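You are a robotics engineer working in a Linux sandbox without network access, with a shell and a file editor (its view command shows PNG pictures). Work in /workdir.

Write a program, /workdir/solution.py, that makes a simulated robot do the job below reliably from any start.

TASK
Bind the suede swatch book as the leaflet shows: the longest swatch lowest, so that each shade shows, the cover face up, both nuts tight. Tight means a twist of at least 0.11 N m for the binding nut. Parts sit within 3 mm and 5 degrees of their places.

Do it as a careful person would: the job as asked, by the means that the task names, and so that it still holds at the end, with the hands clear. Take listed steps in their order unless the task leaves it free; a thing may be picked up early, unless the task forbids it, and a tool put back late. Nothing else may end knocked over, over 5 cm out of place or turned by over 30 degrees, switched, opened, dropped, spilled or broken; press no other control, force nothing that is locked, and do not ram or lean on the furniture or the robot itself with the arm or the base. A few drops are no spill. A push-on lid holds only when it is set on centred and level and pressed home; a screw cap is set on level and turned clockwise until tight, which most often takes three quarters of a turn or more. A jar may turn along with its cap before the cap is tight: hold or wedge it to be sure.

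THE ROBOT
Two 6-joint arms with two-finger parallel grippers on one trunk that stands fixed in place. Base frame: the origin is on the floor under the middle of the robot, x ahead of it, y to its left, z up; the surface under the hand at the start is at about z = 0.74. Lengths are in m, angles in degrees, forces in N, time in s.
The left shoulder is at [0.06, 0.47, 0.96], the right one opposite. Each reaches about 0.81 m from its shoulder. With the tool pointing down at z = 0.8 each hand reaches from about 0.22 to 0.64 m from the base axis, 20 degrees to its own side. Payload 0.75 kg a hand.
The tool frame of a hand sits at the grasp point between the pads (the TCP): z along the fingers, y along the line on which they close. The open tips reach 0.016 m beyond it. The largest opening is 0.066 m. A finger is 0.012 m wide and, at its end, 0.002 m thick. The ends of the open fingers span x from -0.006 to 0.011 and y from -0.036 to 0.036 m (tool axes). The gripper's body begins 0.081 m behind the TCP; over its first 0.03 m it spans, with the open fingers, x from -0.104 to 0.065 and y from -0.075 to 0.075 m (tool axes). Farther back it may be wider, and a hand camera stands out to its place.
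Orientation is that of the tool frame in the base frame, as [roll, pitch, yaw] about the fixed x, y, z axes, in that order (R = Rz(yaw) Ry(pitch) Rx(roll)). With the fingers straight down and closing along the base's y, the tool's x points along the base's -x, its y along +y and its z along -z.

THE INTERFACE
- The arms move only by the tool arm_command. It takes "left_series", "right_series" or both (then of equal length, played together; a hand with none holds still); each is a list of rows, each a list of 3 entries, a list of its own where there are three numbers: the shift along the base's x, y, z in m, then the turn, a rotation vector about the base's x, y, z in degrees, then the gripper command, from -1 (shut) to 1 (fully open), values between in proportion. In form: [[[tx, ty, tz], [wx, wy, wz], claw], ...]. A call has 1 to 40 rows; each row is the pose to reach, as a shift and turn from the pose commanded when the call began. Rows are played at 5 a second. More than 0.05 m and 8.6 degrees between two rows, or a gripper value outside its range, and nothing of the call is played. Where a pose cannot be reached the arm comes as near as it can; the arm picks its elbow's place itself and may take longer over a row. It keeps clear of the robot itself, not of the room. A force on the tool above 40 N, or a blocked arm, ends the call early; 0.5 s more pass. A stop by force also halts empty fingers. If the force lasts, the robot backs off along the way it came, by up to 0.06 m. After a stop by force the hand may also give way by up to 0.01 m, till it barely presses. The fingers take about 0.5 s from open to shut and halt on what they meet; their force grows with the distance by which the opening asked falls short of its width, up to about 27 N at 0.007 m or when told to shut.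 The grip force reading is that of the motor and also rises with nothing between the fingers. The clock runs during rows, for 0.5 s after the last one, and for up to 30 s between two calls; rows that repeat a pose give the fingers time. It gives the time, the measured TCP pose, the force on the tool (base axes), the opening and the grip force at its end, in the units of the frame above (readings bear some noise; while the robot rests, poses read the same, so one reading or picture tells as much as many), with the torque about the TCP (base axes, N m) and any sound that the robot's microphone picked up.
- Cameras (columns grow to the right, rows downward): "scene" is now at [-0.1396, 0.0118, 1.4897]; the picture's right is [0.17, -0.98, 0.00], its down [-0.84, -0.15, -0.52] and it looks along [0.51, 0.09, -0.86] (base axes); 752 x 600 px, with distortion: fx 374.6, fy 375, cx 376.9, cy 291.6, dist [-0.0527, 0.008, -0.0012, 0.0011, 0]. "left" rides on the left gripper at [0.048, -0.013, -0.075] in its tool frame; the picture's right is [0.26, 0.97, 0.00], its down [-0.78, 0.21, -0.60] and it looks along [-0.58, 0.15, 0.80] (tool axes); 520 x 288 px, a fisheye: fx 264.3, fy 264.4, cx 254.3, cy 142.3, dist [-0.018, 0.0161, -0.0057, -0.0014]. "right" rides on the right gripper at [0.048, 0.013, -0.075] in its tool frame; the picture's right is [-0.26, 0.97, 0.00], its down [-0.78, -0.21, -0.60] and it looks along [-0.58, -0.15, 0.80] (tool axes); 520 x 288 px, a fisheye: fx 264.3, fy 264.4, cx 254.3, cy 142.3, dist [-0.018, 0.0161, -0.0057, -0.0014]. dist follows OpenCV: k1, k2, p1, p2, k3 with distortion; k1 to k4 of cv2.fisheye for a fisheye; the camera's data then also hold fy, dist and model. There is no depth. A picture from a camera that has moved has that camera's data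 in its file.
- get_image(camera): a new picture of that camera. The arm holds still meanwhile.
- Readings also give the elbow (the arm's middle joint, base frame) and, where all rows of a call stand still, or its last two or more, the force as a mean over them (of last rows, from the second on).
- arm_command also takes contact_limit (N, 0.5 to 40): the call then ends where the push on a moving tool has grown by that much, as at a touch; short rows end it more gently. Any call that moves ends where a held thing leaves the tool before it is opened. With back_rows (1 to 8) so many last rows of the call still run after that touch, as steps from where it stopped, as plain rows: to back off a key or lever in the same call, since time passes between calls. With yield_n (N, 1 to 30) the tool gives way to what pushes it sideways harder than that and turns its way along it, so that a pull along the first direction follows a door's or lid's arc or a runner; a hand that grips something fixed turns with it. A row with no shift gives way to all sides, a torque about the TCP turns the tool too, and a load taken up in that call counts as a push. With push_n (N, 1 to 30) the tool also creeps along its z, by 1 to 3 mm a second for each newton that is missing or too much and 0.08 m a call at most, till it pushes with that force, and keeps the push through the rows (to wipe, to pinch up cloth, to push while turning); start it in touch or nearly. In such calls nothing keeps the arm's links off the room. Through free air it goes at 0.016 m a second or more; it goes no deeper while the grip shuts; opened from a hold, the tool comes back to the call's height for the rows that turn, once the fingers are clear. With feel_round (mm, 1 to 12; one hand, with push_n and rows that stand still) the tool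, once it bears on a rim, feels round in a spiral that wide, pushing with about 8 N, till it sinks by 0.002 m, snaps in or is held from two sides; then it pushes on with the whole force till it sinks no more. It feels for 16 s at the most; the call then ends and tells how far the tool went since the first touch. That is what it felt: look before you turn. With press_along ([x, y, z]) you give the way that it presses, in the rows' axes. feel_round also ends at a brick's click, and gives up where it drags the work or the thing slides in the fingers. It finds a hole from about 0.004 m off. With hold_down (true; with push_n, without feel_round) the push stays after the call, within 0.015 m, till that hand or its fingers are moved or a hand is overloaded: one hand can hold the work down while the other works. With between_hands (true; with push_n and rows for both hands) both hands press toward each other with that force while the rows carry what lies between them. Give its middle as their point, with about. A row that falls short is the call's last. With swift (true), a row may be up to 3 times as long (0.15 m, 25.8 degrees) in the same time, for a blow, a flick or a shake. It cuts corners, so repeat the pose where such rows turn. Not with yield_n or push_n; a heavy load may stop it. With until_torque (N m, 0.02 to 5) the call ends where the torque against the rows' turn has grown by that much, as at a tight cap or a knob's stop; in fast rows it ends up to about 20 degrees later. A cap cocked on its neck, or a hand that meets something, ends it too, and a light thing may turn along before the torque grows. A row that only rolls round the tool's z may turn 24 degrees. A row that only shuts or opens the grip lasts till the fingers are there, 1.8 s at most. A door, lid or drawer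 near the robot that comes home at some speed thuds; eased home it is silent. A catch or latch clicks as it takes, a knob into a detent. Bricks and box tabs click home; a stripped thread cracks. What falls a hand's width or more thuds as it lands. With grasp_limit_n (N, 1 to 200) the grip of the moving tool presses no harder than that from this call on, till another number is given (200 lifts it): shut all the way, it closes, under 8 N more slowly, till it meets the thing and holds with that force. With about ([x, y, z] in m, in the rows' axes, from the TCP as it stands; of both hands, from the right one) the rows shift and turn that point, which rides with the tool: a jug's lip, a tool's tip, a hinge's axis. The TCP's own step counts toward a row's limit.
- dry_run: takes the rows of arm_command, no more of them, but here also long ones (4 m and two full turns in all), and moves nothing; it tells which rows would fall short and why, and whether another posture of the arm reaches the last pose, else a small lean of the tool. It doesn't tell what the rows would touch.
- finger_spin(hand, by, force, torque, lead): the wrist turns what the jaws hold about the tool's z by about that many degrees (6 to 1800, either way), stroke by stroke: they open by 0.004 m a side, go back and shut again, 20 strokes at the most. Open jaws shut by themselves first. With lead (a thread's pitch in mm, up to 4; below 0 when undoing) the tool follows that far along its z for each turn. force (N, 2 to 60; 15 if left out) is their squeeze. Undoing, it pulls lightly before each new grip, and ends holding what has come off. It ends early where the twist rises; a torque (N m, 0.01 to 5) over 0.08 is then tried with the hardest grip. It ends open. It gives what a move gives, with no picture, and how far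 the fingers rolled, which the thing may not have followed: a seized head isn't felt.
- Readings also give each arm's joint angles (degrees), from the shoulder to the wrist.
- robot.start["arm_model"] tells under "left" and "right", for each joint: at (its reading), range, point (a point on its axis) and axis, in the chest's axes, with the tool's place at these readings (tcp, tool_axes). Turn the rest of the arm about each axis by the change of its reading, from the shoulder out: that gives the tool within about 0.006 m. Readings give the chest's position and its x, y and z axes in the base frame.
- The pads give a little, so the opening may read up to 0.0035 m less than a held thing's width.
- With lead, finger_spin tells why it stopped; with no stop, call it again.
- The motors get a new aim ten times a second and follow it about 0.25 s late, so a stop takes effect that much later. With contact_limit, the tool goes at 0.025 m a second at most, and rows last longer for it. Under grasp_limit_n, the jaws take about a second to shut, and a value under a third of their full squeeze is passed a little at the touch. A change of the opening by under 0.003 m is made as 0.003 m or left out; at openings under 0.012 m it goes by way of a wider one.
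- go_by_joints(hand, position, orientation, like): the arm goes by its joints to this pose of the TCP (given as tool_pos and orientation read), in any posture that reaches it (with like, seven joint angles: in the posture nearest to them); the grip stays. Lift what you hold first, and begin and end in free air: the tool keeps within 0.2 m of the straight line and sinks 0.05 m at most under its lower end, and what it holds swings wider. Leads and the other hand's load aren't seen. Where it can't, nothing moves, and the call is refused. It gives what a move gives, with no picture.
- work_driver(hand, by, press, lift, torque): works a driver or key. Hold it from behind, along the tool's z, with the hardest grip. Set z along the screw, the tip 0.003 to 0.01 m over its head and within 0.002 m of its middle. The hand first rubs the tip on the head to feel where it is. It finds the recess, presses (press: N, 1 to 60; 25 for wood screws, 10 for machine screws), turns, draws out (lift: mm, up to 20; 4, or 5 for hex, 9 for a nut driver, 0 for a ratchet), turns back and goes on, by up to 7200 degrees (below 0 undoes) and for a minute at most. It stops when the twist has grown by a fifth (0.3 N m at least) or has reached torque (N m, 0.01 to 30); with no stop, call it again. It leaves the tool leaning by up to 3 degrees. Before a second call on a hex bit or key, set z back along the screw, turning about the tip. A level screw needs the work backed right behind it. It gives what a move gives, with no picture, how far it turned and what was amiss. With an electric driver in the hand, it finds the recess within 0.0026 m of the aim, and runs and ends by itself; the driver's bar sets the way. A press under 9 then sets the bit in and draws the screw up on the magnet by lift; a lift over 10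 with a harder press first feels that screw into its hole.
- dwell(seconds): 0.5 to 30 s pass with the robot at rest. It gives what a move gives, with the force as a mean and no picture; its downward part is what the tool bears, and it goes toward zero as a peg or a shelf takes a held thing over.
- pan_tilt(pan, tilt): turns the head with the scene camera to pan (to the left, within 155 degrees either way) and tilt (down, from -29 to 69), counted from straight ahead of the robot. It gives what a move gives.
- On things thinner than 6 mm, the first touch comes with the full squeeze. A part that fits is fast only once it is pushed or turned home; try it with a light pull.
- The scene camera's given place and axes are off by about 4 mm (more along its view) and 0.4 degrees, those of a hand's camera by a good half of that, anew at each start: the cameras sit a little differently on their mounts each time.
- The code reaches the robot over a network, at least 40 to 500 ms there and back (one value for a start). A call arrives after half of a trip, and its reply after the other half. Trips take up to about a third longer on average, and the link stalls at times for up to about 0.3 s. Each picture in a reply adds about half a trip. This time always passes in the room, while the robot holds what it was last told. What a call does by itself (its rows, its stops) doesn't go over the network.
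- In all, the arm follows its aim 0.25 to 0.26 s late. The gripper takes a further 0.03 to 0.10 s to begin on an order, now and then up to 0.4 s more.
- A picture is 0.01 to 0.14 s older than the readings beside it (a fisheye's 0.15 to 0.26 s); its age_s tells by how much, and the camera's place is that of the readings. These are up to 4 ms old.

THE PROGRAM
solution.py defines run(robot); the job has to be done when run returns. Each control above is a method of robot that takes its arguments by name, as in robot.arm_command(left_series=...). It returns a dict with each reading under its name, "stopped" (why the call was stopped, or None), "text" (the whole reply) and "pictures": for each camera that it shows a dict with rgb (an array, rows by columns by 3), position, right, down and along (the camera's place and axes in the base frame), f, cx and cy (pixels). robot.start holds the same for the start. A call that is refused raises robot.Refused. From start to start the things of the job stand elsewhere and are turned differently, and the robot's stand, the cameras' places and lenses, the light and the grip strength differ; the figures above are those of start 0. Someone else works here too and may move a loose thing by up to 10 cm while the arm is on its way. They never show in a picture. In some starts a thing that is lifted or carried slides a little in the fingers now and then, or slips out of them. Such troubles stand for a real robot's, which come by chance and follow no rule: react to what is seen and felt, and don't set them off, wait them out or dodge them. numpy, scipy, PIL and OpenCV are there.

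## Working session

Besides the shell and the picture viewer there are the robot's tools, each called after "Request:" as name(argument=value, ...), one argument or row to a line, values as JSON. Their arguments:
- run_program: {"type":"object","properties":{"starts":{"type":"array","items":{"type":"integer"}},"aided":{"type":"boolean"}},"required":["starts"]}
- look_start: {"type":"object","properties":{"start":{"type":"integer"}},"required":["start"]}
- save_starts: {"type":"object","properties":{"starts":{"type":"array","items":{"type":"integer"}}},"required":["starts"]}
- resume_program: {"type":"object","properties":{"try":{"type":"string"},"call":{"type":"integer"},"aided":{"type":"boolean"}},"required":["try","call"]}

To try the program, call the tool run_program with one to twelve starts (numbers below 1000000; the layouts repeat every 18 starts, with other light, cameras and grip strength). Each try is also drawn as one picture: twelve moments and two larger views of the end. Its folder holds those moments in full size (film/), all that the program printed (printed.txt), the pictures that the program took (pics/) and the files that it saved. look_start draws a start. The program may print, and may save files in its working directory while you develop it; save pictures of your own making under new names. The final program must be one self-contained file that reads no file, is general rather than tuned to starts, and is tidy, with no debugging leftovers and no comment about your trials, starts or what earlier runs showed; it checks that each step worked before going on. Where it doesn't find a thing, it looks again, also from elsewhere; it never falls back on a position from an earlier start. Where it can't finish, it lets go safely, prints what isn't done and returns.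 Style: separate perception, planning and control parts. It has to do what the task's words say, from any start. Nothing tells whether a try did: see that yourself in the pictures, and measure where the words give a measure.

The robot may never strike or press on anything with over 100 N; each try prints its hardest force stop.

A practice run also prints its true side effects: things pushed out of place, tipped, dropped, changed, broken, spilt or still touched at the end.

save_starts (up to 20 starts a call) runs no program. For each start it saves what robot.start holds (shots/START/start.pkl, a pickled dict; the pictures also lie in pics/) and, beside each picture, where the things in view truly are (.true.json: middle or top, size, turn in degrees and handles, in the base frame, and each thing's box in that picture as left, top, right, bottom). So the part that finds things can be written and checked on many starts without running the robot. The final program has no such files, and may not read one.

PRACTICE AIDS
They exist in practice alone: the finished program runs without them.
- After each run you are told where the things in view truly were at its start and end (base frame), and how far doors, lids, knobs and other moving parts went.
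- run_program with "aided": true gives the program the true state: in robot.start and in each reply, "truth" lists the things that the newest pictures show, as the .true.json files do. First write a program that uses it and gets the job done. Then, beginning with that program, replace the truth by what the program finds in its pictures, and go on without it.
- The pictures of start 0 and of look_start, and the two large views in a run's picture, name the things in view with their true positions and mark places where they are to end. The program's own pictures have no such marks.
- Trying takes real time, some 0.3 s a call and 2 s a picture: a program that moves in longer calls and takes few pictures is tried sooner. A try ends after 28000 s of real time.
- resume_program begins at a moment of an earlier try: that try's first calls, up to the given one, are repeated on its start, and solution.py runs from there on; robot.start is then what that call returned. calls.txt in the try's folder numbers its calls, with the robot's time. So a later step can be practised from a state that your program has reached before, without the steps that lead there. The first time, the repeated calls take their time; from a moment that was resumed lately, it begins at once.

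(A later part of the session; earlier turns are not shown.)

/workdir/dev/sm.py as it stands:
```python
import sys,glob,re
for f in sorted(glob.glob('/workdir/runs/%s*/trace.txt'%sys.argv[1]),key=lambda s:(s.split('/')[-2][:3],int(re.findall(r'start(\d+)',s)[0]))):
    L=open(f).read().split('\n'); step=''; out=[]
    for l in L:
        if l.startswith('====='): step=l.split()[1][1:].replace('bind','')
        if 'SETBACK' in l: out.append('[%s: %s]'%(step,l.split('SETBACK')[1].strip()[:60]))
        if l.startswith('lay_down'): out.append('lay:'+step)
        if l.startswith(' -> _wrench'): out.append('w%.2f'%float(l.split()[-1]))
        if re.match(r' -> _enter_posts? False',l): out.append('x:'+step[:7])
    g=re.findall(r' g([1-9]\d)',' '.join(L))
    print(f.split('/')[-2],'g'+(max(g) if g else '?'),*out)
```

Request:
run_program(
  starts=[200,201,202,203,204,205,206,207,208,209],
  aided=true,
)

```text
start 200: the program ran to its end; ended at 1503 s after 895 calls; force stops 0; side effects: none; picture: runs/059_start200/film.png
truly, at the start (base frame, m): back board middle [0.354, 0.109, 0.763], turned -102.0 degrees; brown swatch middle [0.467, -0.094, 0.758], turned -89.0 degrees; red swatch middle [0.383, 0.343, 0.758], turned -71.0 degrees; orange swatch middle [0.317, -0.097, 0.758], turned -89.0 degrees; beige swatch middle [0.525, 0.392, 0.758], turned -71.0 degrees; green swatch middle [0.312, 0.319, 0.758], turned -71.0 degrees; blue swatch middle [0.542, -0.092, 0.758], turned -89.0 degrees; grey swatch middle [0.454, 0.368, 0.758], turned -71.0 degrees; front cover middle [0.392, -0.095, 0.758], turned -89.0 degrees; binding plate middle [0.528, 0.146, 0.757], turned -89.0 degrees; binding nut middle [0.438, 0.128, 0.746], turned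 -137.0 degrees; binding nut middle [0.613, -0.146, 0.746], turned -29.0 degrees; plate rest middle [0.528, 0.146, 0.747], turned -89.0 degrees; swatch rack middle [0.419, 0.355, 0.748], turned -71.0 degrees; swatch book leaflet middle [0.661, 0.175, 0.885], turned -90.0 degrees; swatch rack middle [0.429, -0.095, 0.748], turned -89.0 degrees
truly, at the end (base frame, m): back board middle [0.364, 0.104, 0.763], turned -97.0 degrees; brown swatch middle [0.366, 0.106, 0.748], turned -96.0 degrees; red swatch middle [0.366, 0.112, 0.751], turned -97.0 degrees; orange swatch middle [0.367, 0.118, 0.755], turned -97.0 degrees; beige swatch middle [0.367, 0.124, 0.758], turned -97.0 degrees; green swatch middle [0.368, 0.13, 0.762], turned -97.0 degrees; blue swatch middle [0.368, 0.136, 0.765], turned -97.0 degrees; grey swatch middle [0.369, 0.142, 0.769], turned -97.0 degrees; front cover middle [0.369, 0.148, 0.772], turned -98.0 degrees; binding plate middle [0.37, 0.157, 0.776], turned -97.0 degrees; binding nut middle [0.374, 0.18, 0.784], turned 113.0 degrees; binding nut middle [0.368, 0.134, 0.784], turned 74.0 degrees; brass letter middle [0.392, 0.552, 0.763], turned -90.0 degrees; brass type middle [0.392, 0.604, 0.763], turned -90.0 degrees; knurled nut middle [0.448, 0.552, 0.754], turned 90.0 degrees; brass type middle [0.392, 0.656, 0.763], turned -90.0 degrees
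The book is bound and both nuts are tight.

start 201: the program ran to its end; ended at 1314 s after 852 calls; force stops 0; side effects: none; picture: runs/059_start201/film.png
truly, at the start (base frame, m): back board middle [0.382, 0.05, 0.763], turned -90.0 degrees; brown swatch middle [0.477, -0.129, 0.758], turned -85.0 degrees; red swatch middle [0.393, 0.288, 0.758], turned -92.0 degrees; orange swatch middle [0.328, -0.143, 0.758], turned -85.0 degrees; beige swatch middle [0.543, 0.284, 0.758], turned -92.0 degrees; green swatch middle [0.318, 0.29, 0.758], turned -92.0 degrees; blue swatch middle [0.552, -0.122, 0.758], turned -85.0 degrees; grey swatch middle [0.468, 0.286, 0.758], turned -92.0 degrees; front cover middle [0.402, -0.136, 0.758], turned -85.0 degrees; binding plate middle [0.52, 0.091, 0.757], turned -103.0 degrees; binding nut middle [0.396, 0.403, 0.746], turned 162.0 degrees; binding nut middle [0.29, 0.12, 0.746], turned -153.0 degrees; swatch rack middle [0.43, 0.287, 0.748], turned -92.0 degrees; plate rest middle [0.52, 0.091, 0.747], turned -103.0 degrees; swatch rack middle [0.44, -0.133, 0.748], turned -85.0 degrees; swatch book leaflet middle [0.672, 0.062, 0.885], turned -91.0 degrees
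truly, at the end (base frame, m): back board middle [0.374, 0.043, 0.763], turned -81.0 degrees; brown swatch middle [0.375, 0.045, 0.748], turned -80.0 degrees; red swatch middle [0.374, 0.051, 0.751], turned -79.0 degrees; orange swatch middle [0.372, 0.057, 0.755], turned -79.0 degrees; beige swatch middle [0.371, 0.063, 0.758], turned -80.0 degrees; green swatch middle [0.369, 0.069, 0.762], turned -80.0 degrees; blue swatch middle [0.368, 0.074, 0.765], turned -80.0 degrees; grey swatch middle [0.367, 0.081, 0.769], turned -81.0 degrees; front cover middle [0.367, 0.087, 0.772], turned -80.0 degrees; binding plate middle [0.365, 0.096, 0.776], turned -81.0 degrees; binding nut middle [0.369, 0.073, 0.784], turned -92.0 degrees; binding nut middle [0.361, 0.118, 0.784], turned -53.0 degrees; brass letter middle [0.392, 0.502, 0.763], turned -90.0 degrees; brass type middle [0.392, 0.554, 0.763], turned -90.0 degrees; brass type middle [0.392, 0.606, 0.763], turned -90.0 degrees; knurled nut middle [0.448, 0.502, 0.754], turned 90.0 degrees
The book is bound and both nuts are tight.

start 202: the program ran to its end; ended at 1921 s after 1050 calls; force stops 0; side effects: none; picture: runs/059_start202/film.png
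truly, at the start (base frame, m): back board middle [0.322, 0.152, 0.763], turned 100.0 degrees; brown swatch middle [0.428, -0.125, 0.758], turned -95.0 degrees; red swatch middle [0.35, 0.343, 0.758], turned -92.0 degrees; orange swatch middle [0.278, -0.112, 0.758], turned -95.0 degrees; beige swatch middle [0.5, 0.336, 0.758], turned -92.0 degrees; green swatch middle [0.275, 0.346, 0.758], turned -92.0 degrees; blue swatch middle [0.502, -0.132, 0.758], turned -95.0 degrees; grey swatch middle [0.425, 0.339, 0.758], turned -92.0 degrees; front cover middle [0.353, -0.119, 0.758], turned -95.0 degrees; binding plate middle [0.506, 0.058, 0.757], turned -84.0 degrees; binding nut middle [0.414, 0.121, 0.746], turned -161.0 degrees; binding nut middle [0.407, 0.165, 0.746], turned 150.0 degrees; swatch rack middle [0.387, 0.341, 0.748], turned -92.0 degrees; swatch rack middle [0.39, -0.122, 0.748], turned -95.0 degrees; plate rest middle [0.506, 0.058, 0.747], turned -84.0 degrees; swatch book leaflet middle [0.628, 0.081, 0.885], turned -89.0 degrees
truly, at the end (base frame, m): back board middle [0.299, 0.105, 0.763], turned -86.0 degrees; brown swatch middle [0.298, 0.106, 0.748], turned -87.0 degrees; red swatch middle [0.299, 0.113, 0.751], turned -86.0 degrees; orange swatch middle [0.299, 0.119, 0.755], turned -85.0 degrees; beige swatch middle [0.298, 0.125, 0.758], turned -85.0 degrees; green swatch middle [0.298, 0.131, 0.762], turned -85.0 degrees; blue swatch middle [0.297, 0.137, 0.765], turned -85.0 degrees; grey swatch middle [0.297, 0.143, 0.769], turned -86.0 degrees; front cover middle [0.296, 0.148, 0.772], turned -86.0 degrees; binding plate middle [0.295, 0.157, 0.776], turned -86.0 degrees; binding nut middle [0.297, 0.134, 0.784], turned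 -159.0 degrees; binding nut middle [0.294, 0.18, 0.784], turned 34.0 degrees; brass letter middle [0.342, 0.502, 0.763], turned -90.0 degrees; brass type middle [0.342, 0.554, 0.763], turned -90.0 degrees; brass type middle [0.342, 0.606, 0.763], turned -90.0 degrees; knurled nut middle [0.398, 0.502, 0.754], turned 90.0 degrees
Setback: the left arm did not finish its move: stopped in row 6 (left hand): the held thing left the tool; the commanded pose is now the measured one.
  at t=94.6
Setback: the fingers do not get down beside the brown swatch.
  at t=234.5
Setback: the left arm did not finish its move: stopped in row 6 (left hand): the held thing left the tool; the commanded pose is now the measured one.
  at t=371.1
Setback: the binding plate is not seen in the book.
  at t=861.5
Setback: the nut does not go onto the post.
  at t=1388.9
The book is bound and both nuts are tight.

start 203: the program ran to its end; ended at 1465 s after 902 calls; force stops 0; side effects: none; picture: runs/059_start203/film.png
truly, at the start (base frame, m): back board middle [0.355, 0.082, 0.763], turned -57.0 degrees; brown swatch middle [0.451, -0.132, 0.758], turned -88.0 degrees; red swatch middle [0.382, 0.383, 0.758], turned -119.0 degrees; orange swatch middle [0.301, -0.137, 0.758], turned -88.0 degrees; beige swatch middle [0.513, 0.31, 0.758], turned -119.0 degrees; green swatch middle [0.317, 0.42, 0.758], turned -119.0 degrees; blue swatch middle [0.526, -0.129, 0.758], turned -88.0 degrees; grey swatch middle [0.448, 0.347, 0.758], turned -119.0 degrees; front cover middle [0.376, -0.135, 0.758], turned -88.0 degrees; binding plate middle [0.541, 0.065, 0.757], turned -85.0 degrees; binding nut middle [0.345, 0.205, 0.746], turned 68.0 degrees; binding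 nut middle [0.478, 0.029, 0.746], turned -33.0 degrees; swatch rack middle [0.415, 0.365, 0.748], turned -119.0 degrees; plate rest middle [0.541, 0.065, 0.747], turned -85.0 degrees; swatch book leaflet middle [0.672, 0.102, 0.885], turned -88.0 degrees; swatch rack middle [0.413, -0.133, 0.748], turned -88.0 degrees
truly, at the end (base frame, m): back board middle [0.345, 0.054, 0.763], turned -97.0 degrees; brown swatch middle [0.346, 0.055, 0.748], turned -97.0 degrees; red swatch middle [0.347, 0.062, 0.751], turned -96.0 degrees; orange swatch middle [0.348, 0.068, 0.755], turned -96.0 degrees; beige swatch middle [0.348, 0.074, 0.758], turned -96.0 degrees; green swatch middle [0.349, 0.079, 0.762], turned -96.0 degrees; blue swatch middle [0.35, 0.085, 0.765], turned -96.0 degrees; grey swatch middle [0.35, 0.091, 0.768], turned -97.0 degrees; front cover middle [0.351, 0.097, 0.772], turned -97.0 degrees; binding plate middle [0.351, 0.106, 0.776], turned -97.0 degrees; binding nut middle [0.355, 0.129, 0.784], turned 151.0 degrees; binding nut middle [0.349, 0.083, 0.784], turned -87.0 degrees; brass letter middle [0.392, 0.552, 0.763], turned -90.0 degrees; brass type middle [0.392, 0.604, 0.763], turned -90.0 degrees; swatch rack middle [0.415, 0.365, 0.748], turned -119.0 degrees; knurled nut middle [0.448, 0.552, 0.754], turned 90.0 degrees
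The book is bound and both nuts are tight.

start 204: the program ran to its end; ended at 1840 s after 890 calls; force stops 0; side effects: none; picture: runs/059_start204/film.png
truly, at the start (base frame, m): back board middle [0.405, 0.059, 0.763], turned -128.0 degrees; brown swatch middle [0.459, -0.203, 0.758], turned -91.0 degrees; red swatch middle [0.413, 0.275, 0.758], turned -86.0 degrees; orange swatch middle [0.309, -0.201, 0.758], turned -91.0 degrees; beige swatch middle [0.563, 0.285, 0.758], turned -86.0 degrees; green swatch middle [0.338, 0.27, 0.758], turned -86.0 degrees; blue swatch middle [0.534, -0.204, 0.758], turned -91.0 degrees; grey swatch middle [0.488, 0.28, 0.758], turned -86.0 degrees; front cover middle [0.384, -0.202, 0.758], turned -91.0 degrees; binding plate middle [0.531, 0.025, 0.757], turned -91.0 degrees; binding nut middle [0.652, 0.275, 0.746], turned 59.0 degrees; binding nut middle [0.479, 0.177, 0.746], turned 116.0 degrees; swatch rack middle [0.421, -0.202, 0.748], turned -91.0 degrees; swatch rack middle [0.45, 0.277, 0.748], turned -86.0 degrees; plate rest middle [0.531, 0.025, 0.747], turned -91.0 degrees; swatch book leaflet middle [0.679, 0.02, 0.885], turned -90.0 degrees
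truly, at the end (base frame, m): back board middle [0.312, 0.015, 0.763], turned -89.0 degrees; brown swatch middle [0.311, 0.016, 0.748], turned -89.0 degrees; red swatch middle [0.312, 0.022, 0.751], turned -89.0 degrees; orange swatch middle [0.312, 0.028, 0.755], turned -89.0 degrees; beige swatch middle [0.311, 0.034, 0.758], turned -89.0 degrees; green swatch middle [0.311, 0.041, 0.762], turned -88.0 degrees; blue swatch middle [0.311, 0.046, 0.765], turned -88.0 degrees; grey swatch middle [0.311, 0.053, 0.769], turned -88.0 degrees; front cover middle [0.31, 0.059, 0.772], turned -88.0 degrees; binding plate middle [0.31, 0.068, 0.776], turned -88.0 degrees; binding nut middle [0.311, 0.045, 0.784], turned -13.0 degrees; binding nut middle [0.31, 0.091, 0.784], turned 42.0 degrees; brass type middle [0.392, 0.504, 0.763], turned -90.0 degrees; brass letter middle [0.392, 0.452, 0.763], turned -90.0 degrees; brass type middle [0.392, 0.556, 0.763], turned -90.0 degrees; brass type middle [0.392, 0.608, 0.763], turned -90.0 degrees
Setback: the nut has moved.
  at t=1303.2
The book is bound and both nuts are tight.

start 205: the program ran to its end; ended at 1604 s after 911 calls; force stops 0; side effects: none; picture: runs/059_start205/film.png
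truly, at the start (base frame, m): back board middle [0.418, 0.112, 0.763], turned -50.0 degrees; brown swatch middle [0.452, -0.14, 0.758], turned -90.0 degrees; red swatch middle [0.403, 0.37, 0.758], turned -93.0 degrees; orange swatch middle [0.302, -0.142, 0.758], turned -90.0 degrees; beige swatch middle [0.553, 0.363, 0.758], turned -93.0 degrees; green swatch middle [0.328, 0.373, 0.758], turned -93.0 degrees; blue swatch middle [0.527, -0.14, 0.758], turned -90.0 degrees; grey swatch middle [0.478, 0.366, 0.758], turned -93.0 degrees; front cover middle [0.377, -0.141, 0.758], turned -90.0 degrees; binding plate middle [0.53, 0.12, 0.757], turned -90.0 degrees; binding nut middle [0.58, 0.15, 0.746], turned -22.0 degrees; binding nut middle [0.309, 0.186, 0.746], turned 36.0 degrees; swatch rack middle [0.414, -0.141, 0.748], turned -90.0 degrees; plate rest middle [0.53, 0.12, 0.747], turned -90.0 degrees; swatch rack middle [0.44, 0.368, 0.748], turned -93.0 degrees; swatch book leaflet middle [0.679, 0.12, 0.885], turned -90.0 degrees
truly, at the end (base frame, m): back board middle [0.347, 0.054, 0.763], turned -95.0 degrees; brown swatch middle [0.347, 0.055, 0.748], turned -94.0 degrees; red swatch middle [0.349, 0.062, 0.751], turned -94.0 degrees; orange swatch middle [0.349, 0.068, 0.755], turned -94.0 degrees; beige swatch middle [0.35, 0.074, 0.758], turned -94.0 degrees; green swatch middle [0.35, 0.079, 0.762], turned -94.0 degrees; blue swatch middle [0.351, 0.086, 0.765], turned -95.0 degrees; grey swatch middle [0.351, 0.091, 0.768], turned -95.0 degrees; front cover middle [0.351, 0.098, 0.772], turned -95.0 degrees; binding plate middle [0.351, 0.107, 0.776], turned -95.0 degrees; binding nut middle [0.35, 0.083, 0.784], turned 76.0 degrees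; binding nut middle [0.354, 0.129, 0.784], turned 71.0 degrees; brass letter middle [0.392, 0.552, 0.763], turned -90.0 degrees; brass type middle [0.392, 0.604, 0.763], turned -90.0 degrees; knurled nut middle [0.448, 0.552, 0.754], turned 90.0 degrees; brass type middle [0.392, 0.656, 0.763], turned -90.0 degrees
The book is bound and both nuts are tight.

start 206: the program ran to its end; ended at 1449 s after 872 calls; force stops 0; side effects: none; picture: runs/059_start206/film.png
truly, at the start (base frame, m): back board middle [0.382, 0.064, 0.763], turned -159.0 degrees; brown swatch middle [0.478, -0.125, 0.758], turned -82.0 degrees; red swatch middle [0.392, 0.343, 0.758], turned -70.0 degrees; orange swatch middle [0.329, -0.147, 0.758], turned -82.0 degrees; beige swatch middle [0.533, 0.394, 0.758], turned -70.0 degrees; green swatch middle [0.321, 0.317, 0.758], turned -70.0 degrees; blue swatch middle [0.552, -0.114, 0.758], turned -82.0 degrees; grey swatch middle [0.462, 0.368, 0.758], turned -70.0 degrees; front cover middle [0.404, -0.136, 0.758], turned -82.0 degrees; binding plate middle [0.517, 0.105, 0.757], turned -95.0 degrees; binding nut middle [0.479, 0.229, 0.746], turned 12.0 degrees; binding nut middle [0.575, 0.146, 0.746], turned 95.0 degrees; swatch rack middle [0.441, -0.13, 0.748], turned -82.0 degrees; plate rest middle [0.517, 0.105, 0.747], turned -95.0 degrees; swatch rack middle [0.427, 0.356, 0.748], turned -70.0 degrees; swatch book leaflet middle [0.67, 0.109, 0.885], turned -90.0 degrees
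truly, at the end (base frame, m): back board middle [0.33, 0.042, 0.763], turned -82.0 degrees; brown swatch middle [0.33, 0.043, 0.748], turned -81.0 degrees; red swatch middle [0.33, 0.049, 0.751], turned -80.0 degrees; orange swatch middle [0.329, 0.055, 0.755], turned -81.0 degrees; beige swatch middle [0.327, 0.062, 0.758], turned -81.0 degrees; green swatch middle [0.327, 0.068, 0.762], turned -81.0 degrees; blue swatch middle [0.325, 0.073, 0.765], turned -82.0 degrees; grey swatch middle [0.325, 0.08, 0.769], turned -82.0 degrees; front cover middle [0.324, 0.085, 0.772], turned -82.0 degrees; binding plate middle [0.323, 0.094, 0.776], turned -82.0 degrees; binding nut middle [0.319, 0.117, 0.784], turned -60.0 degrees; binding nut middle [0.325, 0.071, 0.784], turned -106.0 degrees; brass letter middle [0.392, 0.552, 0.763], turned -90.0 degrees; brass type middle [0.392, 0.604, 0.763], turned -90.0 degrees; knurled nut middle [0.448, 0.552, 0.754], turned 90.0 degrees; brass type middle [0.392, 0.656, 0.763], turned -90.0 degrees
The book is bound and both nuts are tight.

start 207: the program ran to its end; ended at 1699 s after 862 calls; force stops 0; side effects: none; picture: runs/059_start207/film.png
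truly, at the start (base frame, m): back board middle [0.368, 0.167, 0.763], turned -88.0 degrees; brown swatch middle [0.465, -0.166, 0.758], turned -108.0 degrees; red swatch middle [0.413, 0.363, 0.758], turned -92.0 degrees; orange swatch middle [0.323, -0.119, 0.758], turned -108.0 degrees; beige swatch middle [0.563, 0.359, 0.758], turned -92.0 degrees; green swatch middle [0.338, 0.365, 0.758], turned -92.0 degrees; blue swatch middle [0.536, -0.19, 0.758], turned -108.0 degrees; grey swatch middle [0.488, 0.361, 0.758], turned -92.0 degrees; front cover middle [0.394, -0.143, 0.758], turned -108.0 degrees; binding plate middle [0.494, 0.047, 0.757], turned -96.0 degrees; binding nut middle [0.565, 0.098, 0.746], turned 112.0 degrees; binding nut middle [0.285, 0.111, 0.746], turned 87.0 degrees; swatch rack middle [0.45, 0.362, 0.748], turned -92.0 degrees; swatch rack middle [0.429, -0.155, 0.748], turned -108.0 degrees; plate rest middle [0.494, 0.047, 0.747], turned -96.0 degrees; swatch book leaflet middle [0.677, 0.083, 0.885], turned -91.0 degrees
truly, at the end (base frame, m): back board middle [0.311, 0.077, 0.763], turned -83.0 degrees; brown swatch middle [0.311, 0.079, 0.748], turned -83.0 degrees; red swatch middle [0.311, 0.085, 0.751], turned -83.0 degrees; orange swatch middle [0.31, 0.092, 0.755], turned -82.0 degrees; beige swatch middle [0.309, 0.097, 0.758], turned -83.0 degrees; green swatch middle [0.309, 0.103, 0.762], turned -83.0 degrees; blue swatch middle [0.308, 0.109, 0.765], turned -83.0 degrees; grey swatch middle [0.307, 0.115, 0.769], turned -83.0 degrees; front cover middle [0.307, 0.121, 0.772], turned -83.0 degrees; binding plate middle [0.305, 0.13, 0.776], turned -83.0 degrees; binding nut middle [0.308, 0.107, 0.784], turned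 -7.0 degrees; binding nut middle [0.302, 0.153, 0.784], turned -130.0 degrees; brass letter middle [0.392, 0.552, 0.763], turned -90.0 degrees; brass type middle [0.392, 0.604, 0.763], turned -90.0 degrees; knurled nut middle [0.448, 0.552, 0.754], turned 90.0 degrees; brass type middle [0.392, 0.656, 0.763], turned -90.0 degrees
The book is bound and both nuts are tight.

start 208: the program ran to its end; ended at 1449 s after 955 calls; force stops 0; side effects: none; picture: runs/059_start208/film.png
truly, at the start (base frame, m): back board middle [0.398, 0.123, 0.763], turned -86.0 degrees; brown swatch middle [0.466, -0.096, 0.758], turned -88.0 degrees; red swatch middle [0.402, 0.381, 0.758], turned -69.0 degrees; orange swatch middle [0.316, -0.1, 0.758], turned -88.0 degrees; beige swatch middle [0.542, 0.433, 0.758], turned -69.0 degrees; green swatch middle [0.332, 0.354, 0.758], turned -69.0 degrees; blue swatch middle [0.541, -0.093, 0.758], turned -88.0 degrees; grey swatch middle [0.472, 0.407, 0.758], turned -69.0 degrees; front cover middle [0.391, -0.098, 0.758], turned -88.0 degrees; binding plate middle [0.472, 0.136, 0.757], turned -97.0 degrees; binding nut middle [0.652, -0.171, 0.746], turned -130.0 degrees; binding nut middle [0.302, 0.156, 0.746], turned -77.0 degrees; swatch rack middle [0.429, -0.097, 0.748], turned -88.0 degrees; plate rest middle [0.472, 0.136, 0.747], turned -97.0 degrees; swatch rack middle [0.437, 0.394, 0.748], turned -69.0 degrees; swatch book leaflet middle [0.672, 0.129, 0.885], turned -90.0 degrees
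truly, at the end (base frame, m): back board middle [0.376, 0.078, 0.763], turned -112.0 degrees; brown swatch middle [0.378, 0.079, 0.748], turned -112.0 degrees; red swatch middle [0.38, 0.086, 0.751], turned -112.0 degrees; orange swatch middle [0.382, 0.092, 0.755], turned -112.0 degrees; beige swatch middle [0.384, 0.096, 0.758], turned -113.0 degrees; green swatch middle [0.387, 0.102, 0.762], turned -113.0 degrees; blue swatch middle [0.389, 0.108, 0.765], turned -112.0 degrees; grey swatch middle [0.391, 0.113, 0.768], turned -113.0 degrees; front cover middle [0.394, 0.119, 0.772], turned -113.0 degrees; binding plate middle [0.396, 0.128, 0.776], turned -113.0 degrees; binding nut middle [0.388, 0.106, 0.784], turned -95.0 degrees; binding nut middle [0.405, 0.149, 0.784], turned 0.0 degrees; brass letter middle [0.392, 0.552, 0.763], turned -90.0 degrees; brass type middle [0.392, 0.604, 0.763], turned -90.0 degrees; knurled nut middle [0.448, 0.552, 0.754], turned 90.0 degrees; swatch rack middle [0.437, 0.394, 0.748], turned -69.0 degrees
Setback: the left arm did not finish its move: stopped in row 8 (left hand): the held thing left the tool; the commanded pose is now the measured one.
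  at t=364.9
The book is bound and both nuts are tight.

start 209: the program ran to its end; ended at 2229 s after 1337 calls; force stops 0; side effects: none; picture: runs/059_start209/film.png
truly, at the start (base frame, m): back board middle [0.373, 0.152, 0.763], turned 55.0 degrees; brown swatch middle [0.463, -0.108, 0.758], turned -87.0 degrees; red swatch middle [0.403, 0.374, 0.758], turned -83.0 degrees; orange swatch middle [0.313, -0.115, 0.758], turned -87.0 degrees; beige swatch middle [0.552, 0.391, 0.758], turned -83.0 degrees; green swatch middle [0.329, 0.365, 0.758], turned -83.0 degrees; blue swatch middle [0.538, -0.105, 0.758], turned -87.0 degrees; grey swatch middle [0.478, 0.382, 0.758], turned -83.0 degrees; front cover middle [0.388, -0.111, 0.758], turned -87.0 degrees; binding plate middle [0.528, 0.212, 0.757], turned -90.0 degrees; binding nut middle [0.372, 0.017, 0.746], turned 153.0 degrees; binding nut middle [0.513, 0.085, 0.746], turned -162.0 degrees; swatch rack middle [0.44, 0.378, 0.748], turned -83.0 degrees; plate rest middle [0.528, 0.212, 0.747], turned -90.0 degrees; swatch rack middle [0.426, -0.11, 0.748], turned -87.0 degrees; brass letter middle [0.392, 0.552, 0.763], turned -90.0 degrees
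truly, at the end (base frame, m): back board middle [0.335, 0.105, 0.763], turned -97.0 degrees; brown swatch middle [0.336, 0.107, 0.748], turned -96.0 degrees; red swatch middle [0.336, 0.114, 0.751], turned -96.0 degrees; orange swatch middle [0.337, 0.119, 0.755], turned -96.0 degrees; beige swatch middle [0.338, 0.125, 0.758], turned -96.0 degrees; green swatch middle [0.338, 0.131, 0.762], turned -96.0 degrees; blue swatch middle [0.339, 0.138, 0.765], turned -96.0 degrees; grey swatch middle [0.339, 0.143, 0.768], turned -96.0 degrees; front cover middle [0.34, 0.149, 0.772], turned -96.0 degrees; binding plate middle [0.341, 0.158, 0.776], turned -97.0 degrees; binding nut middle [0.344, 0.181, 0.784], turned 107.0 degrees; binding nut middle [0.338, 0.135, 0.784], turned -16.0 degrees; brass letter middle [0.392, 0.552, 0.763], turned -90.0 degrees; brass type middle [0.392, 0.604, 0.763], turned -90.0 degrees; knurled nut middle [0.448, 0.552, 0.754], turned 90.0 degrees; swatch rack middle [0.441, 0.378, 0.748], turned -83.0 degrees
Setback: the beige swatch is askew in the hand.
  at t=329.7
Setback: the beige swatch is askew in the hand.
  at t=442.9
Setback: the fingers do not get down beside the beige swatch.
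  at t=527.8
Setback: the beige swatch is askew in the hand.
  at t=643.3
Setback: the right arm did not finish its move: stopped in row 9 (right hand): the held thing left the tool; the commanded pose is now the measured one.
  at t=872.2
Setback: the blue swatch is not seen in the book.
  at t=971.0
Setback: the binding plate is not seen in the book.
  at t=1170.2
Setback: the fingers do not get down beside the binding plate.
  at t=1256.4
Setback: the left arm did not finish its move: stopped in row 19 (left hand): the held thing left the tool; the commanded pose is now the measured one.
  at t=1713.6
The book is bound and both nuts are tight.
```

```bash
cd /workdir; python dev/sm.py 059; sed -n '/===== _bindbeige/,/===== _bindgreen/p' runs/059_start209/trace.txt | cut -c1-170
```

```text
059_start200 g30 x:blue x:blue x:ing w0.09 w0.20 w0.25 lay:fasten1 w0.00 w0.27
059_start201 g34 x:beige w0.12 w0.18 w0.26 w0.04 w0.07 w0.29
059_start202 g34 lay:brown [brown: the left arm did not finish its move: stopped in row 6 (left] lay:brown [brown: the fingers do not get down beside the brown swatch] [red: the left arm did not finish its move: stopped in row 6 (left] [ing: the binding plate is not seen in the book] w0.05 w0.24 x:fasten1 x:fasten1 x:fasten1 x:fasten1 x:fasten1 [fasten1: the nut does not go onto the post] lay:fasten1 x:fasten1 w0.09 w0.24
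059_start203 g29 lay:brown x:fasten0 x:fasten0 w0.08 w0.18 w0.26 lay:fasten1 w0.03 w0.07 w0.24
059_start204 g23 lay:brown x:grey w0.00 w0.21 w0.20 lay:fasten1 [fasten1: the nut has moved] w0.05 w0.24
059_start205 g34 lay:brown x:fasten0 w0.01 w0.24 lay:fasten1 w0.03 w0.03 w0.27
059_start206 g28 lay:brown x:green w0.04 w0.24 lay:fasten1 x:fasten1 w0.09 w0.14 w0.27
059_start207 g27 lay:brown x:fasten0 w0.09 w0.17 w0.21 lay:fasten1 w0.21 w0.26
059_start208 g26 lay:brown x:beige [green: the left arm did not finish its move: stopped in row 8 (left] w0.13 w0.21 w0.24 lay:fasten1 w0.07 w0.26
059_start209 g34 lay:brown x:beige [beige: the beige swatch is askew in the hand] lay:beige [beige: the beige swatch is askew in the hand] lay:beige [beige: the fingers do not get down beside the beige swatch] [beige: the beige swatch is askew in the hand] lay:beige [blue: the right arm did not finish its move: stopped in row 9 (rig] [blue: the blue swatch is not seen in the book] [ing: the binding plate is not seen in the book] [ing: the fingers do not get down beside the binding plate] lay:fasten0 w0.10 w0.17 w0.25 lay:fasten1 [fasten1: the left arm did not finish its move: stopped in row 19 (lef] x:fasten1 w0.04 w0.03 w0.23 w0.24
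===== _bindbeige t=272.8
take left beige swatch t=273 stretch 0.388
  find_flat v45 beige swatch [ 0.1 -4.9  0.0  0.0  0.0  0.6] 0.66 0.69 nan 0.36 0.76 0.84
  find_flat v46 beige swatch [ 0.1  0.1 -0.2  0.0  0.0  0.0] 0.51 0.64 nan 0.52 0.83 0.67
    glide z23.3 [-0.7 -0.7 -0.1 -0.1 -0.1  0.2] F [-3.1  1.8  3.3]
    glide z18.3 [-0.3 -0.4 -0.6 -0.1 -0.2  0.0] F [-4.5  1.9  1.8]
    glide z14.3 [-0.2 -0.4  0.1 -0.1 -0.3  0.1] F [-5.2  1.3  2.8]
  find_held v47 beige swatch [ 0.1  0.4  0.4 -0.3  0.0 -0.0] 0.61 0.66 nan 0.55 nan 0.58
put_on_posts left t=290 stretch 0.516
_enter_posts left t=290 stretch 0.516
  find_book v48 orange swatch [ 0.4 -0.0  0.0  0.0  0.0  0.3] 0.91 0.11 0.80 0.91 0.64 0.62
  find_held v49 beige swatch [ 0.2  0.6 -0.4  0.2 -0.1 -0.0] 0.74 0.50 nan 0.89 nan 0.60
    glide z60.3 [ 0.8  1.8  0.2  0.1 -0.2  0.1] F [-1.3  2.5  2.6]
    glide z55.3 [-1.0 -0.7 -2.4 -0.7  0.4  0.1] F [-3.2  5.6  2.2]
    glide z52.3 [-0.6 -0.2  0.4 -0.7  0.3 -0.1] F [-1.6  4.0  0.4]
_work_down left t=307 stretch 0.492
    glide z43.8 [ 0.4  0.6  2.0 -0.6  0.2  0.1] F [-2.4  4.3  3.9]
  find_held v50 beige swatch [ 0.5  0.5  1.7 -0.1  3.5 -0.0] 0.57 0.44 nan 0.83 nan 0.63
 -> _work_down False
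 -> _enter_posts False
_enter_posts left t=309 stretch 0.492
  find_book v51 orange swatch [ 0.5 -0.5  0.0  0.0  0.0  0.1] 0.90 0.05 0.72 0.85 0.61 0.60
  find_held v52 beige swatch [-0.3  0.6 -0.1 -0.1  0.1  0.0] 0.73 0.56 nan 0.88 nan 0.49
    glide z60.3 [-0.6  0.7 -0.2 -0.2 -0.3  0.0] F [-2.4  4.7  2.2]
    glide z55.3 [ 0.5  1.6  0.8 -0.1 -0.6  0.0] F [-0.8  1.6  1.8]
    glide z52.3 [-0.0  0.4 -0.1 -0.4 -0.3  0.0] F [-0.9  2.7  2.3]
_work_down left t=324 stretch 0.482
    glide z43.8 [ 0.0  0.6  0.0 -0.6 -0.3 -0.1] F [-2.5  3.4  2.1]
  find_held v53 beige swatch [-0.2  0.6  0.3  0.1  0.4 -0.0] 0.56 0.45 nan 0.82 nan 0.65
 -> _work_down True
 -> _enter_posts True
_work_down left t=325 stretch 0.482
    glide z36.8 [-0.4  0.7  6.5 -0.4  0.1  0.1] F [-4.9  5.1 11.3]
    wiggle F [-1.4  1.9  2.0]
  find_held v54 beige swatch NONE 0.46 0.42 nan 0.55 nan 0.50
  SETBACK the beige swatch is askew in the hand
 ! _work_down Setback('the beige swatch is askew in the hand')
 ! put_on_posts Setback('the beige swatch is askew in the hand')
##### afresh t=329.7 back 340 100 763 y-104 t0; brown 341 102 748 y-104 t0; red 342 108 751 y-104 t0; orange 343 114 755 y-104 t0; beige 345 120 773 y-105 t6; green 329 3
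lay_down left t=330 stretch 0.482
  find_held v55 beige swatch [ 0.3  0.4  2.4 -0.3  5.5  0.3] 0.73 0.62 nan 0.62 nan 0.58
    glide z27.2 [ 0.4 -0.5 -0.4 -0.3  5.8  0.4] F [-3.2  1.9  1.5]
    glide z22.2 [ 0.3  0.2  1.3 -0.3  5.8  0.2] F [-2.7  0.3  4.4]
    glide z19.2 [ 0.2  0.5  2.5 -0.3  6.0  0.0] F [-5.6  0.9 11.9]
  survey v56 orange 0.56 nuts 0.76 beige 0.82 green 0.70 blue 0.70 grey 0.70 front 0.71 binding 0.89
  survey v57 orange 0.58
  survey v58 orange 0.59
stock book [ 348.9  168.0 -103.2] green [331.4 376.0 759.2 -83.5] blue [539.6 -96.0 759.2 -88.3] grey [483.3 393.3 759.2 -84.7] front [ 388.0 -102.3  759.2  -87.8] bindin
  survey v59
  survey v60
  find_astray v60 beige swatch [-0.1  0.5  0.2  0.0  0.0 -0.1] 0.68 0.71 0.55 0.42 0.72 0.84
  find_book v62 orange swatch [-0.1 -1.2  0.0  0.0  0.0  0.6] 0.59 0.84 0.78 0.81 0.36 0.38
take left beige swatch t=394 stretch 0.442
  find_flat v63 beige swatch [ 0.1 -0.1  0.1  0.0 -0.0  0.0] 0.72 0.71 0.69 nan 0.85 0.77
  view 64 not fixed
  find_flat v64 beige swatch [-0.2 -0.3 -0.4  0.0  0.0 -0.2] 0.65 0.70 0.59 nan 0.81 0.60
    glide z23.4 [ 0.3  1.3 -1.1  0.3  0.1  0.4] F [-1.1 -0.5  3.7]
    glide z18.4 [ 0.1 -0.3 -1.4 -0.0  0.2  0.1] F [-4.3 -1.1  3.2]
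    glide z14.4 [ 0.5 -1.0 -1.3 -0.1  0.1 -0.1] F [-2.7 -0.9  3.5]
  view 65 not fixed
  find_held v65 beige swatch [ 0.6 -0.3  0.2 -0.0  0.1  0.5] 0.77 0.72 0.60 nan 0.63 0.83
put_on_posts left t=415 stretch 0.329
_enter_posts left t=415 stretch 0.329
  find_book v66 orange swatch [ 0.3 -0.3  0.0  0.0  0.0  0.1] 0.01 0.88 0.38 nan 0.61 0.67
  find_held v67 beige swatch [-0.1 -0.3 -0.4  0.8  2.1  0.1] 0.42 0.62 0.42 nan 0.62 0.75
    glide z60.3 [ 0.4  0.3 -0.3 -0.1  0.1 -0.0] F [-3.0  1.4  1.6]
    glide z55.3 [-0.5  0.9 -0.0  0.0  0.4 -0.1] F [-1.3  1.3  2.1]
    glide z52.3 [-0.7  1.1  0.9 -0.1  0.5  0.2] F [-1.5  0.9  3.0]
    glide z60.3 [ 0.1 -0.6  0.1 -0.3  0.0  0.2] F [-2.1  1.1  3.1]
    glide z55.3 [ 0.7  0.0 -0.2 -0.2 -0.0  0.1] F [-1.2  0.0  2.1]
    glide z52.3 [ 0.5 -0.2 -0.5 -0.3 -0.0  0.0] F [-2.2  1.3  3.4]
_work_down left t=439 stretch 0.378
    glide z43.8 [ 0.6  0.2  0.6 -0.1 -0.0 -0.0] F [-1.7  0.7  2.3]
  find_held v68 beige swatch [ 0.1 -0.4 -0.6 -1.4 -0.1 -0.2] 0.46 0.49 0.56 nan 0.54 0.78
 -> _work_down True
 -> _enter_posts True
_work_down left t=441 stretch 0.377
    glide z36.8 [ 0.9  0.1  0.5 -1.7 -0.2 -0.1] F [-2.6  1.1  3.3]
  find_held v69 beige swatch NONE 0.49 0.36 0.56 nan 0.51 0.80
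  SETBACK the beige swatch is askew in the hand
 ! _work_down Setback('the beige swatch is askew in the hand')
 ! put_on_posts Setback('the beige swatch is askew in the hand')
##### afresh t=442.9 back 339 100 763 y-104 t0; brown 340 102 748 y-104 t0; red 341 109 751 y-104 t0; orange 342 114 755 y-104 t0; beige 344 119 776 y-104 t1; green 329 3
lay_down left t=443 stretch 0.377
  find_held v70 beige swatch [-1.0  0.2 -1.5  1.5  5.6  1.6] 0.69 0.79 0.52 nan 0.41 0.80
    glide z27.2 [ 0.6 -0.6 -0.3  1.7  4.9  0.2] F [-4.1  3.0  2.1]
    glide z22.2 [ 1.1 -0.2  1.3  1.9  4.7  0.1] F [-3.2  1.6  3.7]
    glide z19.2 [-0.9 -1.6  1.0  1.6  5.3 -0.1] F [0.1 1.5 3.2]
  survey v71 orange 0.56 nuts 0.79 beige 0.83 green 0.73 blue 0.71 grey 0.68 front 0.73 binding 0.89
  survey v72 orange 0.59
  survey v73 orange 0.59
stock book [ 348.9  168.0 -103.2] green [331.4 376.0 759.2 -83.5] blue [539.6 -96.0 759.2 -88.3] grey [483.3 393.3 759.2 -84.7] front [ 388.0 -102.3  759.2  -87.8] bindin
  survey v74
  survey v75
  find_astray v75 beige swatch [-1.3 -1.2 -0.0  0.4 -0.6 -0.3] 0.66 0.68 0.46 0.38 0.69 0.75
  find_book v77 orange swatch [-0.4 -0.2  0.0  0.0  0.0 -0.0] 0.63 0.56 0.79 0.79 0.38 0.44
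take left beige swatch t=501 stretch 0.442
  find_flat v78 beige swatch [ 0.1 -0.1 -0.1 -0.0  0.0  0.0] 0.63 0.76 0.35 nan 0.61 0.85
  find_flat v79 beige swatch [-0.1 -0.1 -0.0 -0.1  0.2 -0.0] 0.60 0.77 0.53 nan 0.65 0.69
    glide z23.5 [-0.2 -2.0  0.9 -0.6 -0.0  0.1] F [-1.9  0.1  1.2]
    glide z18.5 [-0.8 -0.7  0.0 -0.2  0.1  0.1] F [-3.3  1.2  1.5]
    glide z14.5 [-0.5 -1.0  3.2 -0.3  0.0 -0.0] F [-3.2  0.5  8.5]
  find_flat v80 beige swatch [ 0.2  0.1  0.1 -0.1  0.1 -0.1] 0.56 0.76 0.53 nan 0.68 0.61
    glide z23.5 [ 0.3 -1.1 -0.2  0.0 -0.6  0.5] F [-0.7  1.3  2.7]
    glide z18.5 [ 0.1  0.1 -0.5  0.5 -0.5  0.2] F [-2.0  0.4  1.9]
    glide z14.5 [ 0.0 -0.4  1.7  0.4 -0.5  0.0] F [-2.2  0.4  6.8]
  find_flat v81 beige swatch [-0.1 -0.1 -0.0 -0.1  0.0  0.0] 0.58 0.77 0.55 nan 0.68 0.62
    glide z23.5 [ 0.1 -1.3 -0.2 -0.0 -0.3 -0.2] F [-1.9  1.1  1.8]
    glide z18.5 [-0.5  0.2  0.0  0.3 -0.2  0.3] F [-2.3  1.6  2.7]
    glide z14.5 [-0.4 -0.4  2.5  0.1 -0.2  0.2] F [-5.2  1.6 11.7]
  SETBACK the fingers do not get down beside the beige swatch
 ! take Setback('the fingers do not get down beside the beige swatch')
##### afresh t=527.8 back 339 100 763 y-104 t0; brown 340 102 748 y-104 t0; red 341 109 751 y-104 t0; orange 342 114 755 y-104 t0; beige 406 371 758 y96 t0; green 329 365
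  survey v82 orange 0.57 nuts 0.77 beige 0.82 green 0.70 blue 0.68 grey 0.75 front 0.73 binding 0.88
  survey v83 orange 0.58
  survey v84 orange 0.58
  survey v85 orange 0.58
  survey v86 orange 0.58
  survey v87 orange 0.58
  survey v88 orange 0.58
stock book [ 346.3  168.1 -102.3] green [331.4 376.0 759.2 -83.5] blue [539.6 -96.0 759.2 -88.3] grey [483.3 393.3 759.2 -84.7] front [ 388.0 -102.3  759.2  -87.8] bindin
  survey v89
  survey v90
  find_astray v90 beige swatch [ 0.2 -0.2  0.3  0.8  0.5 -0.0] 0.63 0.69 0.34 0.53 0.74 0.83
  find_book v92 orange swatch [-0.1 -0.0  0.0  0.0  0.0  0.2] 0.52 0.63 0.78 0.79 0.36 0.42
take left beige swatch t=586 stretch 0.441
  find_flat v93 beige swatch [ 0.3  0.0 -0.3 -0.1  0.1 -0.2] 0.63 0.67 0.43 0.70 0.90 0.65
  find_flat v94 beige swatch [-0.1  0.0 -0.0 -0.2 -0.1  0.1] 0.64 0.69 0.33 0.61 0.54 0.59
    glide z23.4 [ 0.5  1.3 -2.1  0.6 -0.1 -0.1] F [-3.0  1.8  2.4]
    glide z18.4 [ 0.5  0.8 -0.3  0.6 -0.0  0.2] F [-2.9  1.2  1.9]
    glide z14.4 [-0.1  1.2 -0.9  0.7  0.1 -0.2] F [-3.5  1.0  1.9]
  find_held v95 beige swatch [ 0.0  0.6  0.2 -1.0  0.1  0.0] 0.59 0.70 0.39 0.86 0.62 0.71
put_on_posts left t=607 stretch 0.375
_enter_posts left t=607 stretch 0.375
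  find_book v96 orange swatch [-1.1 -0.3  0.0  0.0  0.0 -0.1] 0.86 0.26 0.08 nan 0.32 0.48
  find_held v97 beige swatch [ 0.1  0.5 -0.8  0.1  3.1  0.0] 0.67 0.70 0.67 0.78 0.80 0.62
    glide z60.3 [-0.5  1.2 -0.3  0.2  0.2  0.1] F [-1.1  2.0  2.0]
    glide z55.3 [-0.2  1.8  0.7  0.3  0.2 -0.1] F [-1.5  0.1  1.8]
    glide z52.3 [-1.0  0.3 -0.8 -0.2  0.5 -0.1] F [-2.7  3.3  1.8]
    glide z60.3 [ 0.2  0.5  0.3 -0.2  0.2 -0.0] F [-1.3  1.6  2.5]
    glide z55.3 [ 0.1  0.3 -0.1 -0.3  0.3  0.1] F [-1.3  1.9  1.5]
    glide z52.3 [-0.1 -0.5 -0.7 -0.6  0.4  0.1] F [-1.9  2.5  2.3]
_work_down left t=637 stretch 0.422
    glide z43.8 [ 0.5  1.0  1.5 -0.3  0.2  0.1] F [ 0.9 -0.7  2.2]
  find_held v98 beige swatch [-0.1  0.4  0.2  0.3  0.1  0.0] 0.66 0.59 0.80 0.80 0.69 0.50
 -> _work_down True
 -> _enter_posts True
_work_down left t=639 stretch 0.422
    glide z36.8 [ 1.0  1.4  1.3 -0.2  0.2 -0.1] F [ 0.4 -0.9  2.9]
  find_held v99 beige swatch [ 0.0  0.5 -0.2 -0.0 -0.1 -0.0] 0.54 0.46 0.81 0.84 0.45 0.54
 -> _work_down True
_work_down left t=641 stretch 0.421
    glide z23.3 [-0.5  1.0  0.3 -0.5  0.6  0.0] F [-1.6  0.9  3.5]
  find_held v100 beige swatch NONE 0.42 0.40 0.69 0.52 0.29 0.51
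  SETBACK the beige swatch is askew in the hand
 ! _work_down Setback('the beige swatch is askew in the hand')
 ! put_on_posts Setback('the beige swatch is askew in the hand')
##### afresh t=643.3 back 339 101 763 y-104 t0; brown 340 103 748 y-104 t0; red 341 110 751 y-104 t0; orange 342 115 755 y-104 t0; beige 344 122 761 y-104 t1; green 329 3
lay_down left t=643 stretch 0.421
  find_held v101 beige swatch [ 0.2  0.6 -0.8  0.3  4.6 -0.1] 0.51 0.56 0.32 0.91 0.74 0.50
    glide z27.2 [-0.2 -0.9  1.9  0.1  4.5 -0.2] F [-0.3  0.0  2.0]
    glide z22.2 [0.4 0.1 0.6 0.5 4.4 0.2] F [-4.0  1.4  3.9]
    glide z19.2 [-0.4 -0.4  1.8  0.4  4.6 -0.1] F [-2.7  0.3  4.0]
  survey v102 orange 0.57 nuts 0.79 beige 0.74 green 0.72 blue 0.71 grey 0.71 front 0.71 binding 0.89
  survey v103 orange 0.57
  survey v104 orange 0.58
  survey v105 orange 0.58
  survey v106 orange 0.58
  survey v107 orange 0.58
  survey v108 orange 0.58
stock book [ 343.3  170.3 -100.9] green [331.4 376.0 759.2 -83.5] blue [539.6 -96.0 759.2 -88.3] grey [483.3 393.3 759.2 -84.7] front [ 388.0 -102.3  759.2  -87.8] bindin
  survey v109
  survey v110
  find_astray v110 beige swatch [-0.1 -0.1 -0.3 -0.3 -0.4  0.2] 0.63 0.72 0.34 0.58 0.70 0.77
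  find_book v112 orange swatch [-0.1 -1.3  0.0  0.0  0.0  0.4] 0.79 0.54 0.74 0.77 0.47 0.38
take left beige swatch t=735 stretch 0.419
  find_flat v113 beige swatch [-0.2 -0.2 -0.3  0.0  0.1  0.1] 0.68 0.51 0.30 nan 0.61 0.87
  find_flat v114 beige swatch [ 0.1  0.1  0.1 -0.0  0.2 -0.2] 0.59 0.52 0.41 nan 0.67 0.70
    glide z23.1 [ 0.4 -0.0 -1.2  0.3 -0.3  0.0] F [-2.9  1.4  1.9]
    glide z18.1 [ 0.0 -0.1  0.5  0.3 -0.3  0.0] F [-3.9  1.5  2.4]
    glide z14.1 [-0.2 -0.8  1.1  0.1 -0.2  0.0] F [-0.5  0.6  2.7]
  find_held v115 beige swatch [ 0.8 -0.5  0.3  0.4 -0.1  0.5] 0.52 0.49 0.51 nan 0.36 0.57
put_on_posts left t=750 stretch 0.517
_enter_posts left t=750 stretch 0.517
  find_book v116 orange swatch [-0.1  0.2  0.0  0.0  0.0 -0.2] 0.02 0.76 0.84 nan 0.66 0.69
  find_held v117 beige swatch [-0.0 -0.6 -0.1  0.3  0.1 -0.2] 0.64 0.77 0.89 nan 0.56 0.62
    glide z60.3 [-0.6 -1.2 -1.5  0.0  0.5  0.1] F [-3.8  2.6  1.7]
    glide z55.3 [-0.1 -0.2 -0.7  0.2  0.4  0.1] F [-1.5  1.7  1.8]
    glide z52.3 [ 0.2 -0.1 -0.1  0.2  0.4  0.1] F [-1.3  1.1  2.7]
_work_down left t=770 stretch 0.417
    glide z43.8 [0.5 0.9 0.4 0.3 0.3 0.1] F [-1.3  0.1  2.0]
  find_held v118 beige swatch [ 0.0 -0.5 -0.0  0.1  0.0 -0.0] 0.65 0.65 0.86 nan 0.28 0.55
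 -> _work_down True
 -> _enter_posts True
_work_down left t=772 stretch 0.416
    glide z36.8 [1.0 1.8 2.6 0.6 0.3 0.0] F [-1.3  0.0  4.7]
    wiggle F [-3.6  4.0  1.5]
  find_held v119 beige swatch [ 0.3 -0.6  1.7  0.2  4.7 -0.1] 0.67 0.58 0.90 nan 0.45 0.40
 -> _work_down True
_work_down left t=777 stretch 0.415
    glide z22.7 [ 0.1  0.4  2.0  0.4  5.4 -0.2] F [-1.9  3.8  7.4]
    wiggle F [1.0 0.0 5.5]
    wiggle F [ 0.3 -0.1  6.5]
  find_held v120 beige swatch [-0.0 -0.6 -0.7 -0.0 -2.6  0.0] 0.59 0.56 0.71 nan 0.69 0.54
 -> _work_down True
  find_book v121 beige swatch [ 0.3 -4.9  0.0  0.0  0.0  2.6] 0.56 0.33 0.42 nan 0.63 0.51
  lies_in_book True [ 0.0 -0.1  0.2 -0.2  0.4  0.1] 0.45
===== _bindgreen t=789.3
```

```bash
cd /workdir; for d in runs/059_start*; do echo $d $(stat -c '%y' $d/solution.py | cut -c12-19) $(stat -c '%y' $d/trace.txt | cut -c12-19) $(stat -c '%y' $d/film.png | cut -c12-19); done; df -h /workdir | tail -1; grep -h "find_held.*NONE" runs/05[5-9]_*/trace.txt | cut -c1-100
```

```text
runs/059_start200 06:54:30 07:41:20 00:00:00
runs/059_start201 06:54:30 07:36:55 00:00:00
runs/059_start202 06:54:30 07:56:40 00:00:00
runs/059_start203 06:54:41 07:52:35 00:00:00
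runs/059_start204 06:54:30 07:59:01 00:00:00
runs/059_start205 06:54:40 07:50:16 00:00:00
runs/059_start206 06:54:40 07:38:48 00:00:00
runs/059_start207 06:54:41 07:55:46 00:00:00
runs/059_start208 06:54:50 07:43:38 00:00:00
runs/059_start209 06:54:50 07:45:41 00:00:00
/dev/vda        252G  9.2G   72G  12% /
  find_held v73 blue swatch NONE 0.76 0.92 nan 0.59 0.05 0.27
  find_held v54 beige swatch NONE 0.46 0.42 nan 0.55 nan 0.50
  find_held v69 beige swatch NONE 0.49 0.36 0.56 nan 0.51 0.80
  find_held v100 beige swatch NONE 0.42 0.40 0.69 0.52 0.29 0.51
```

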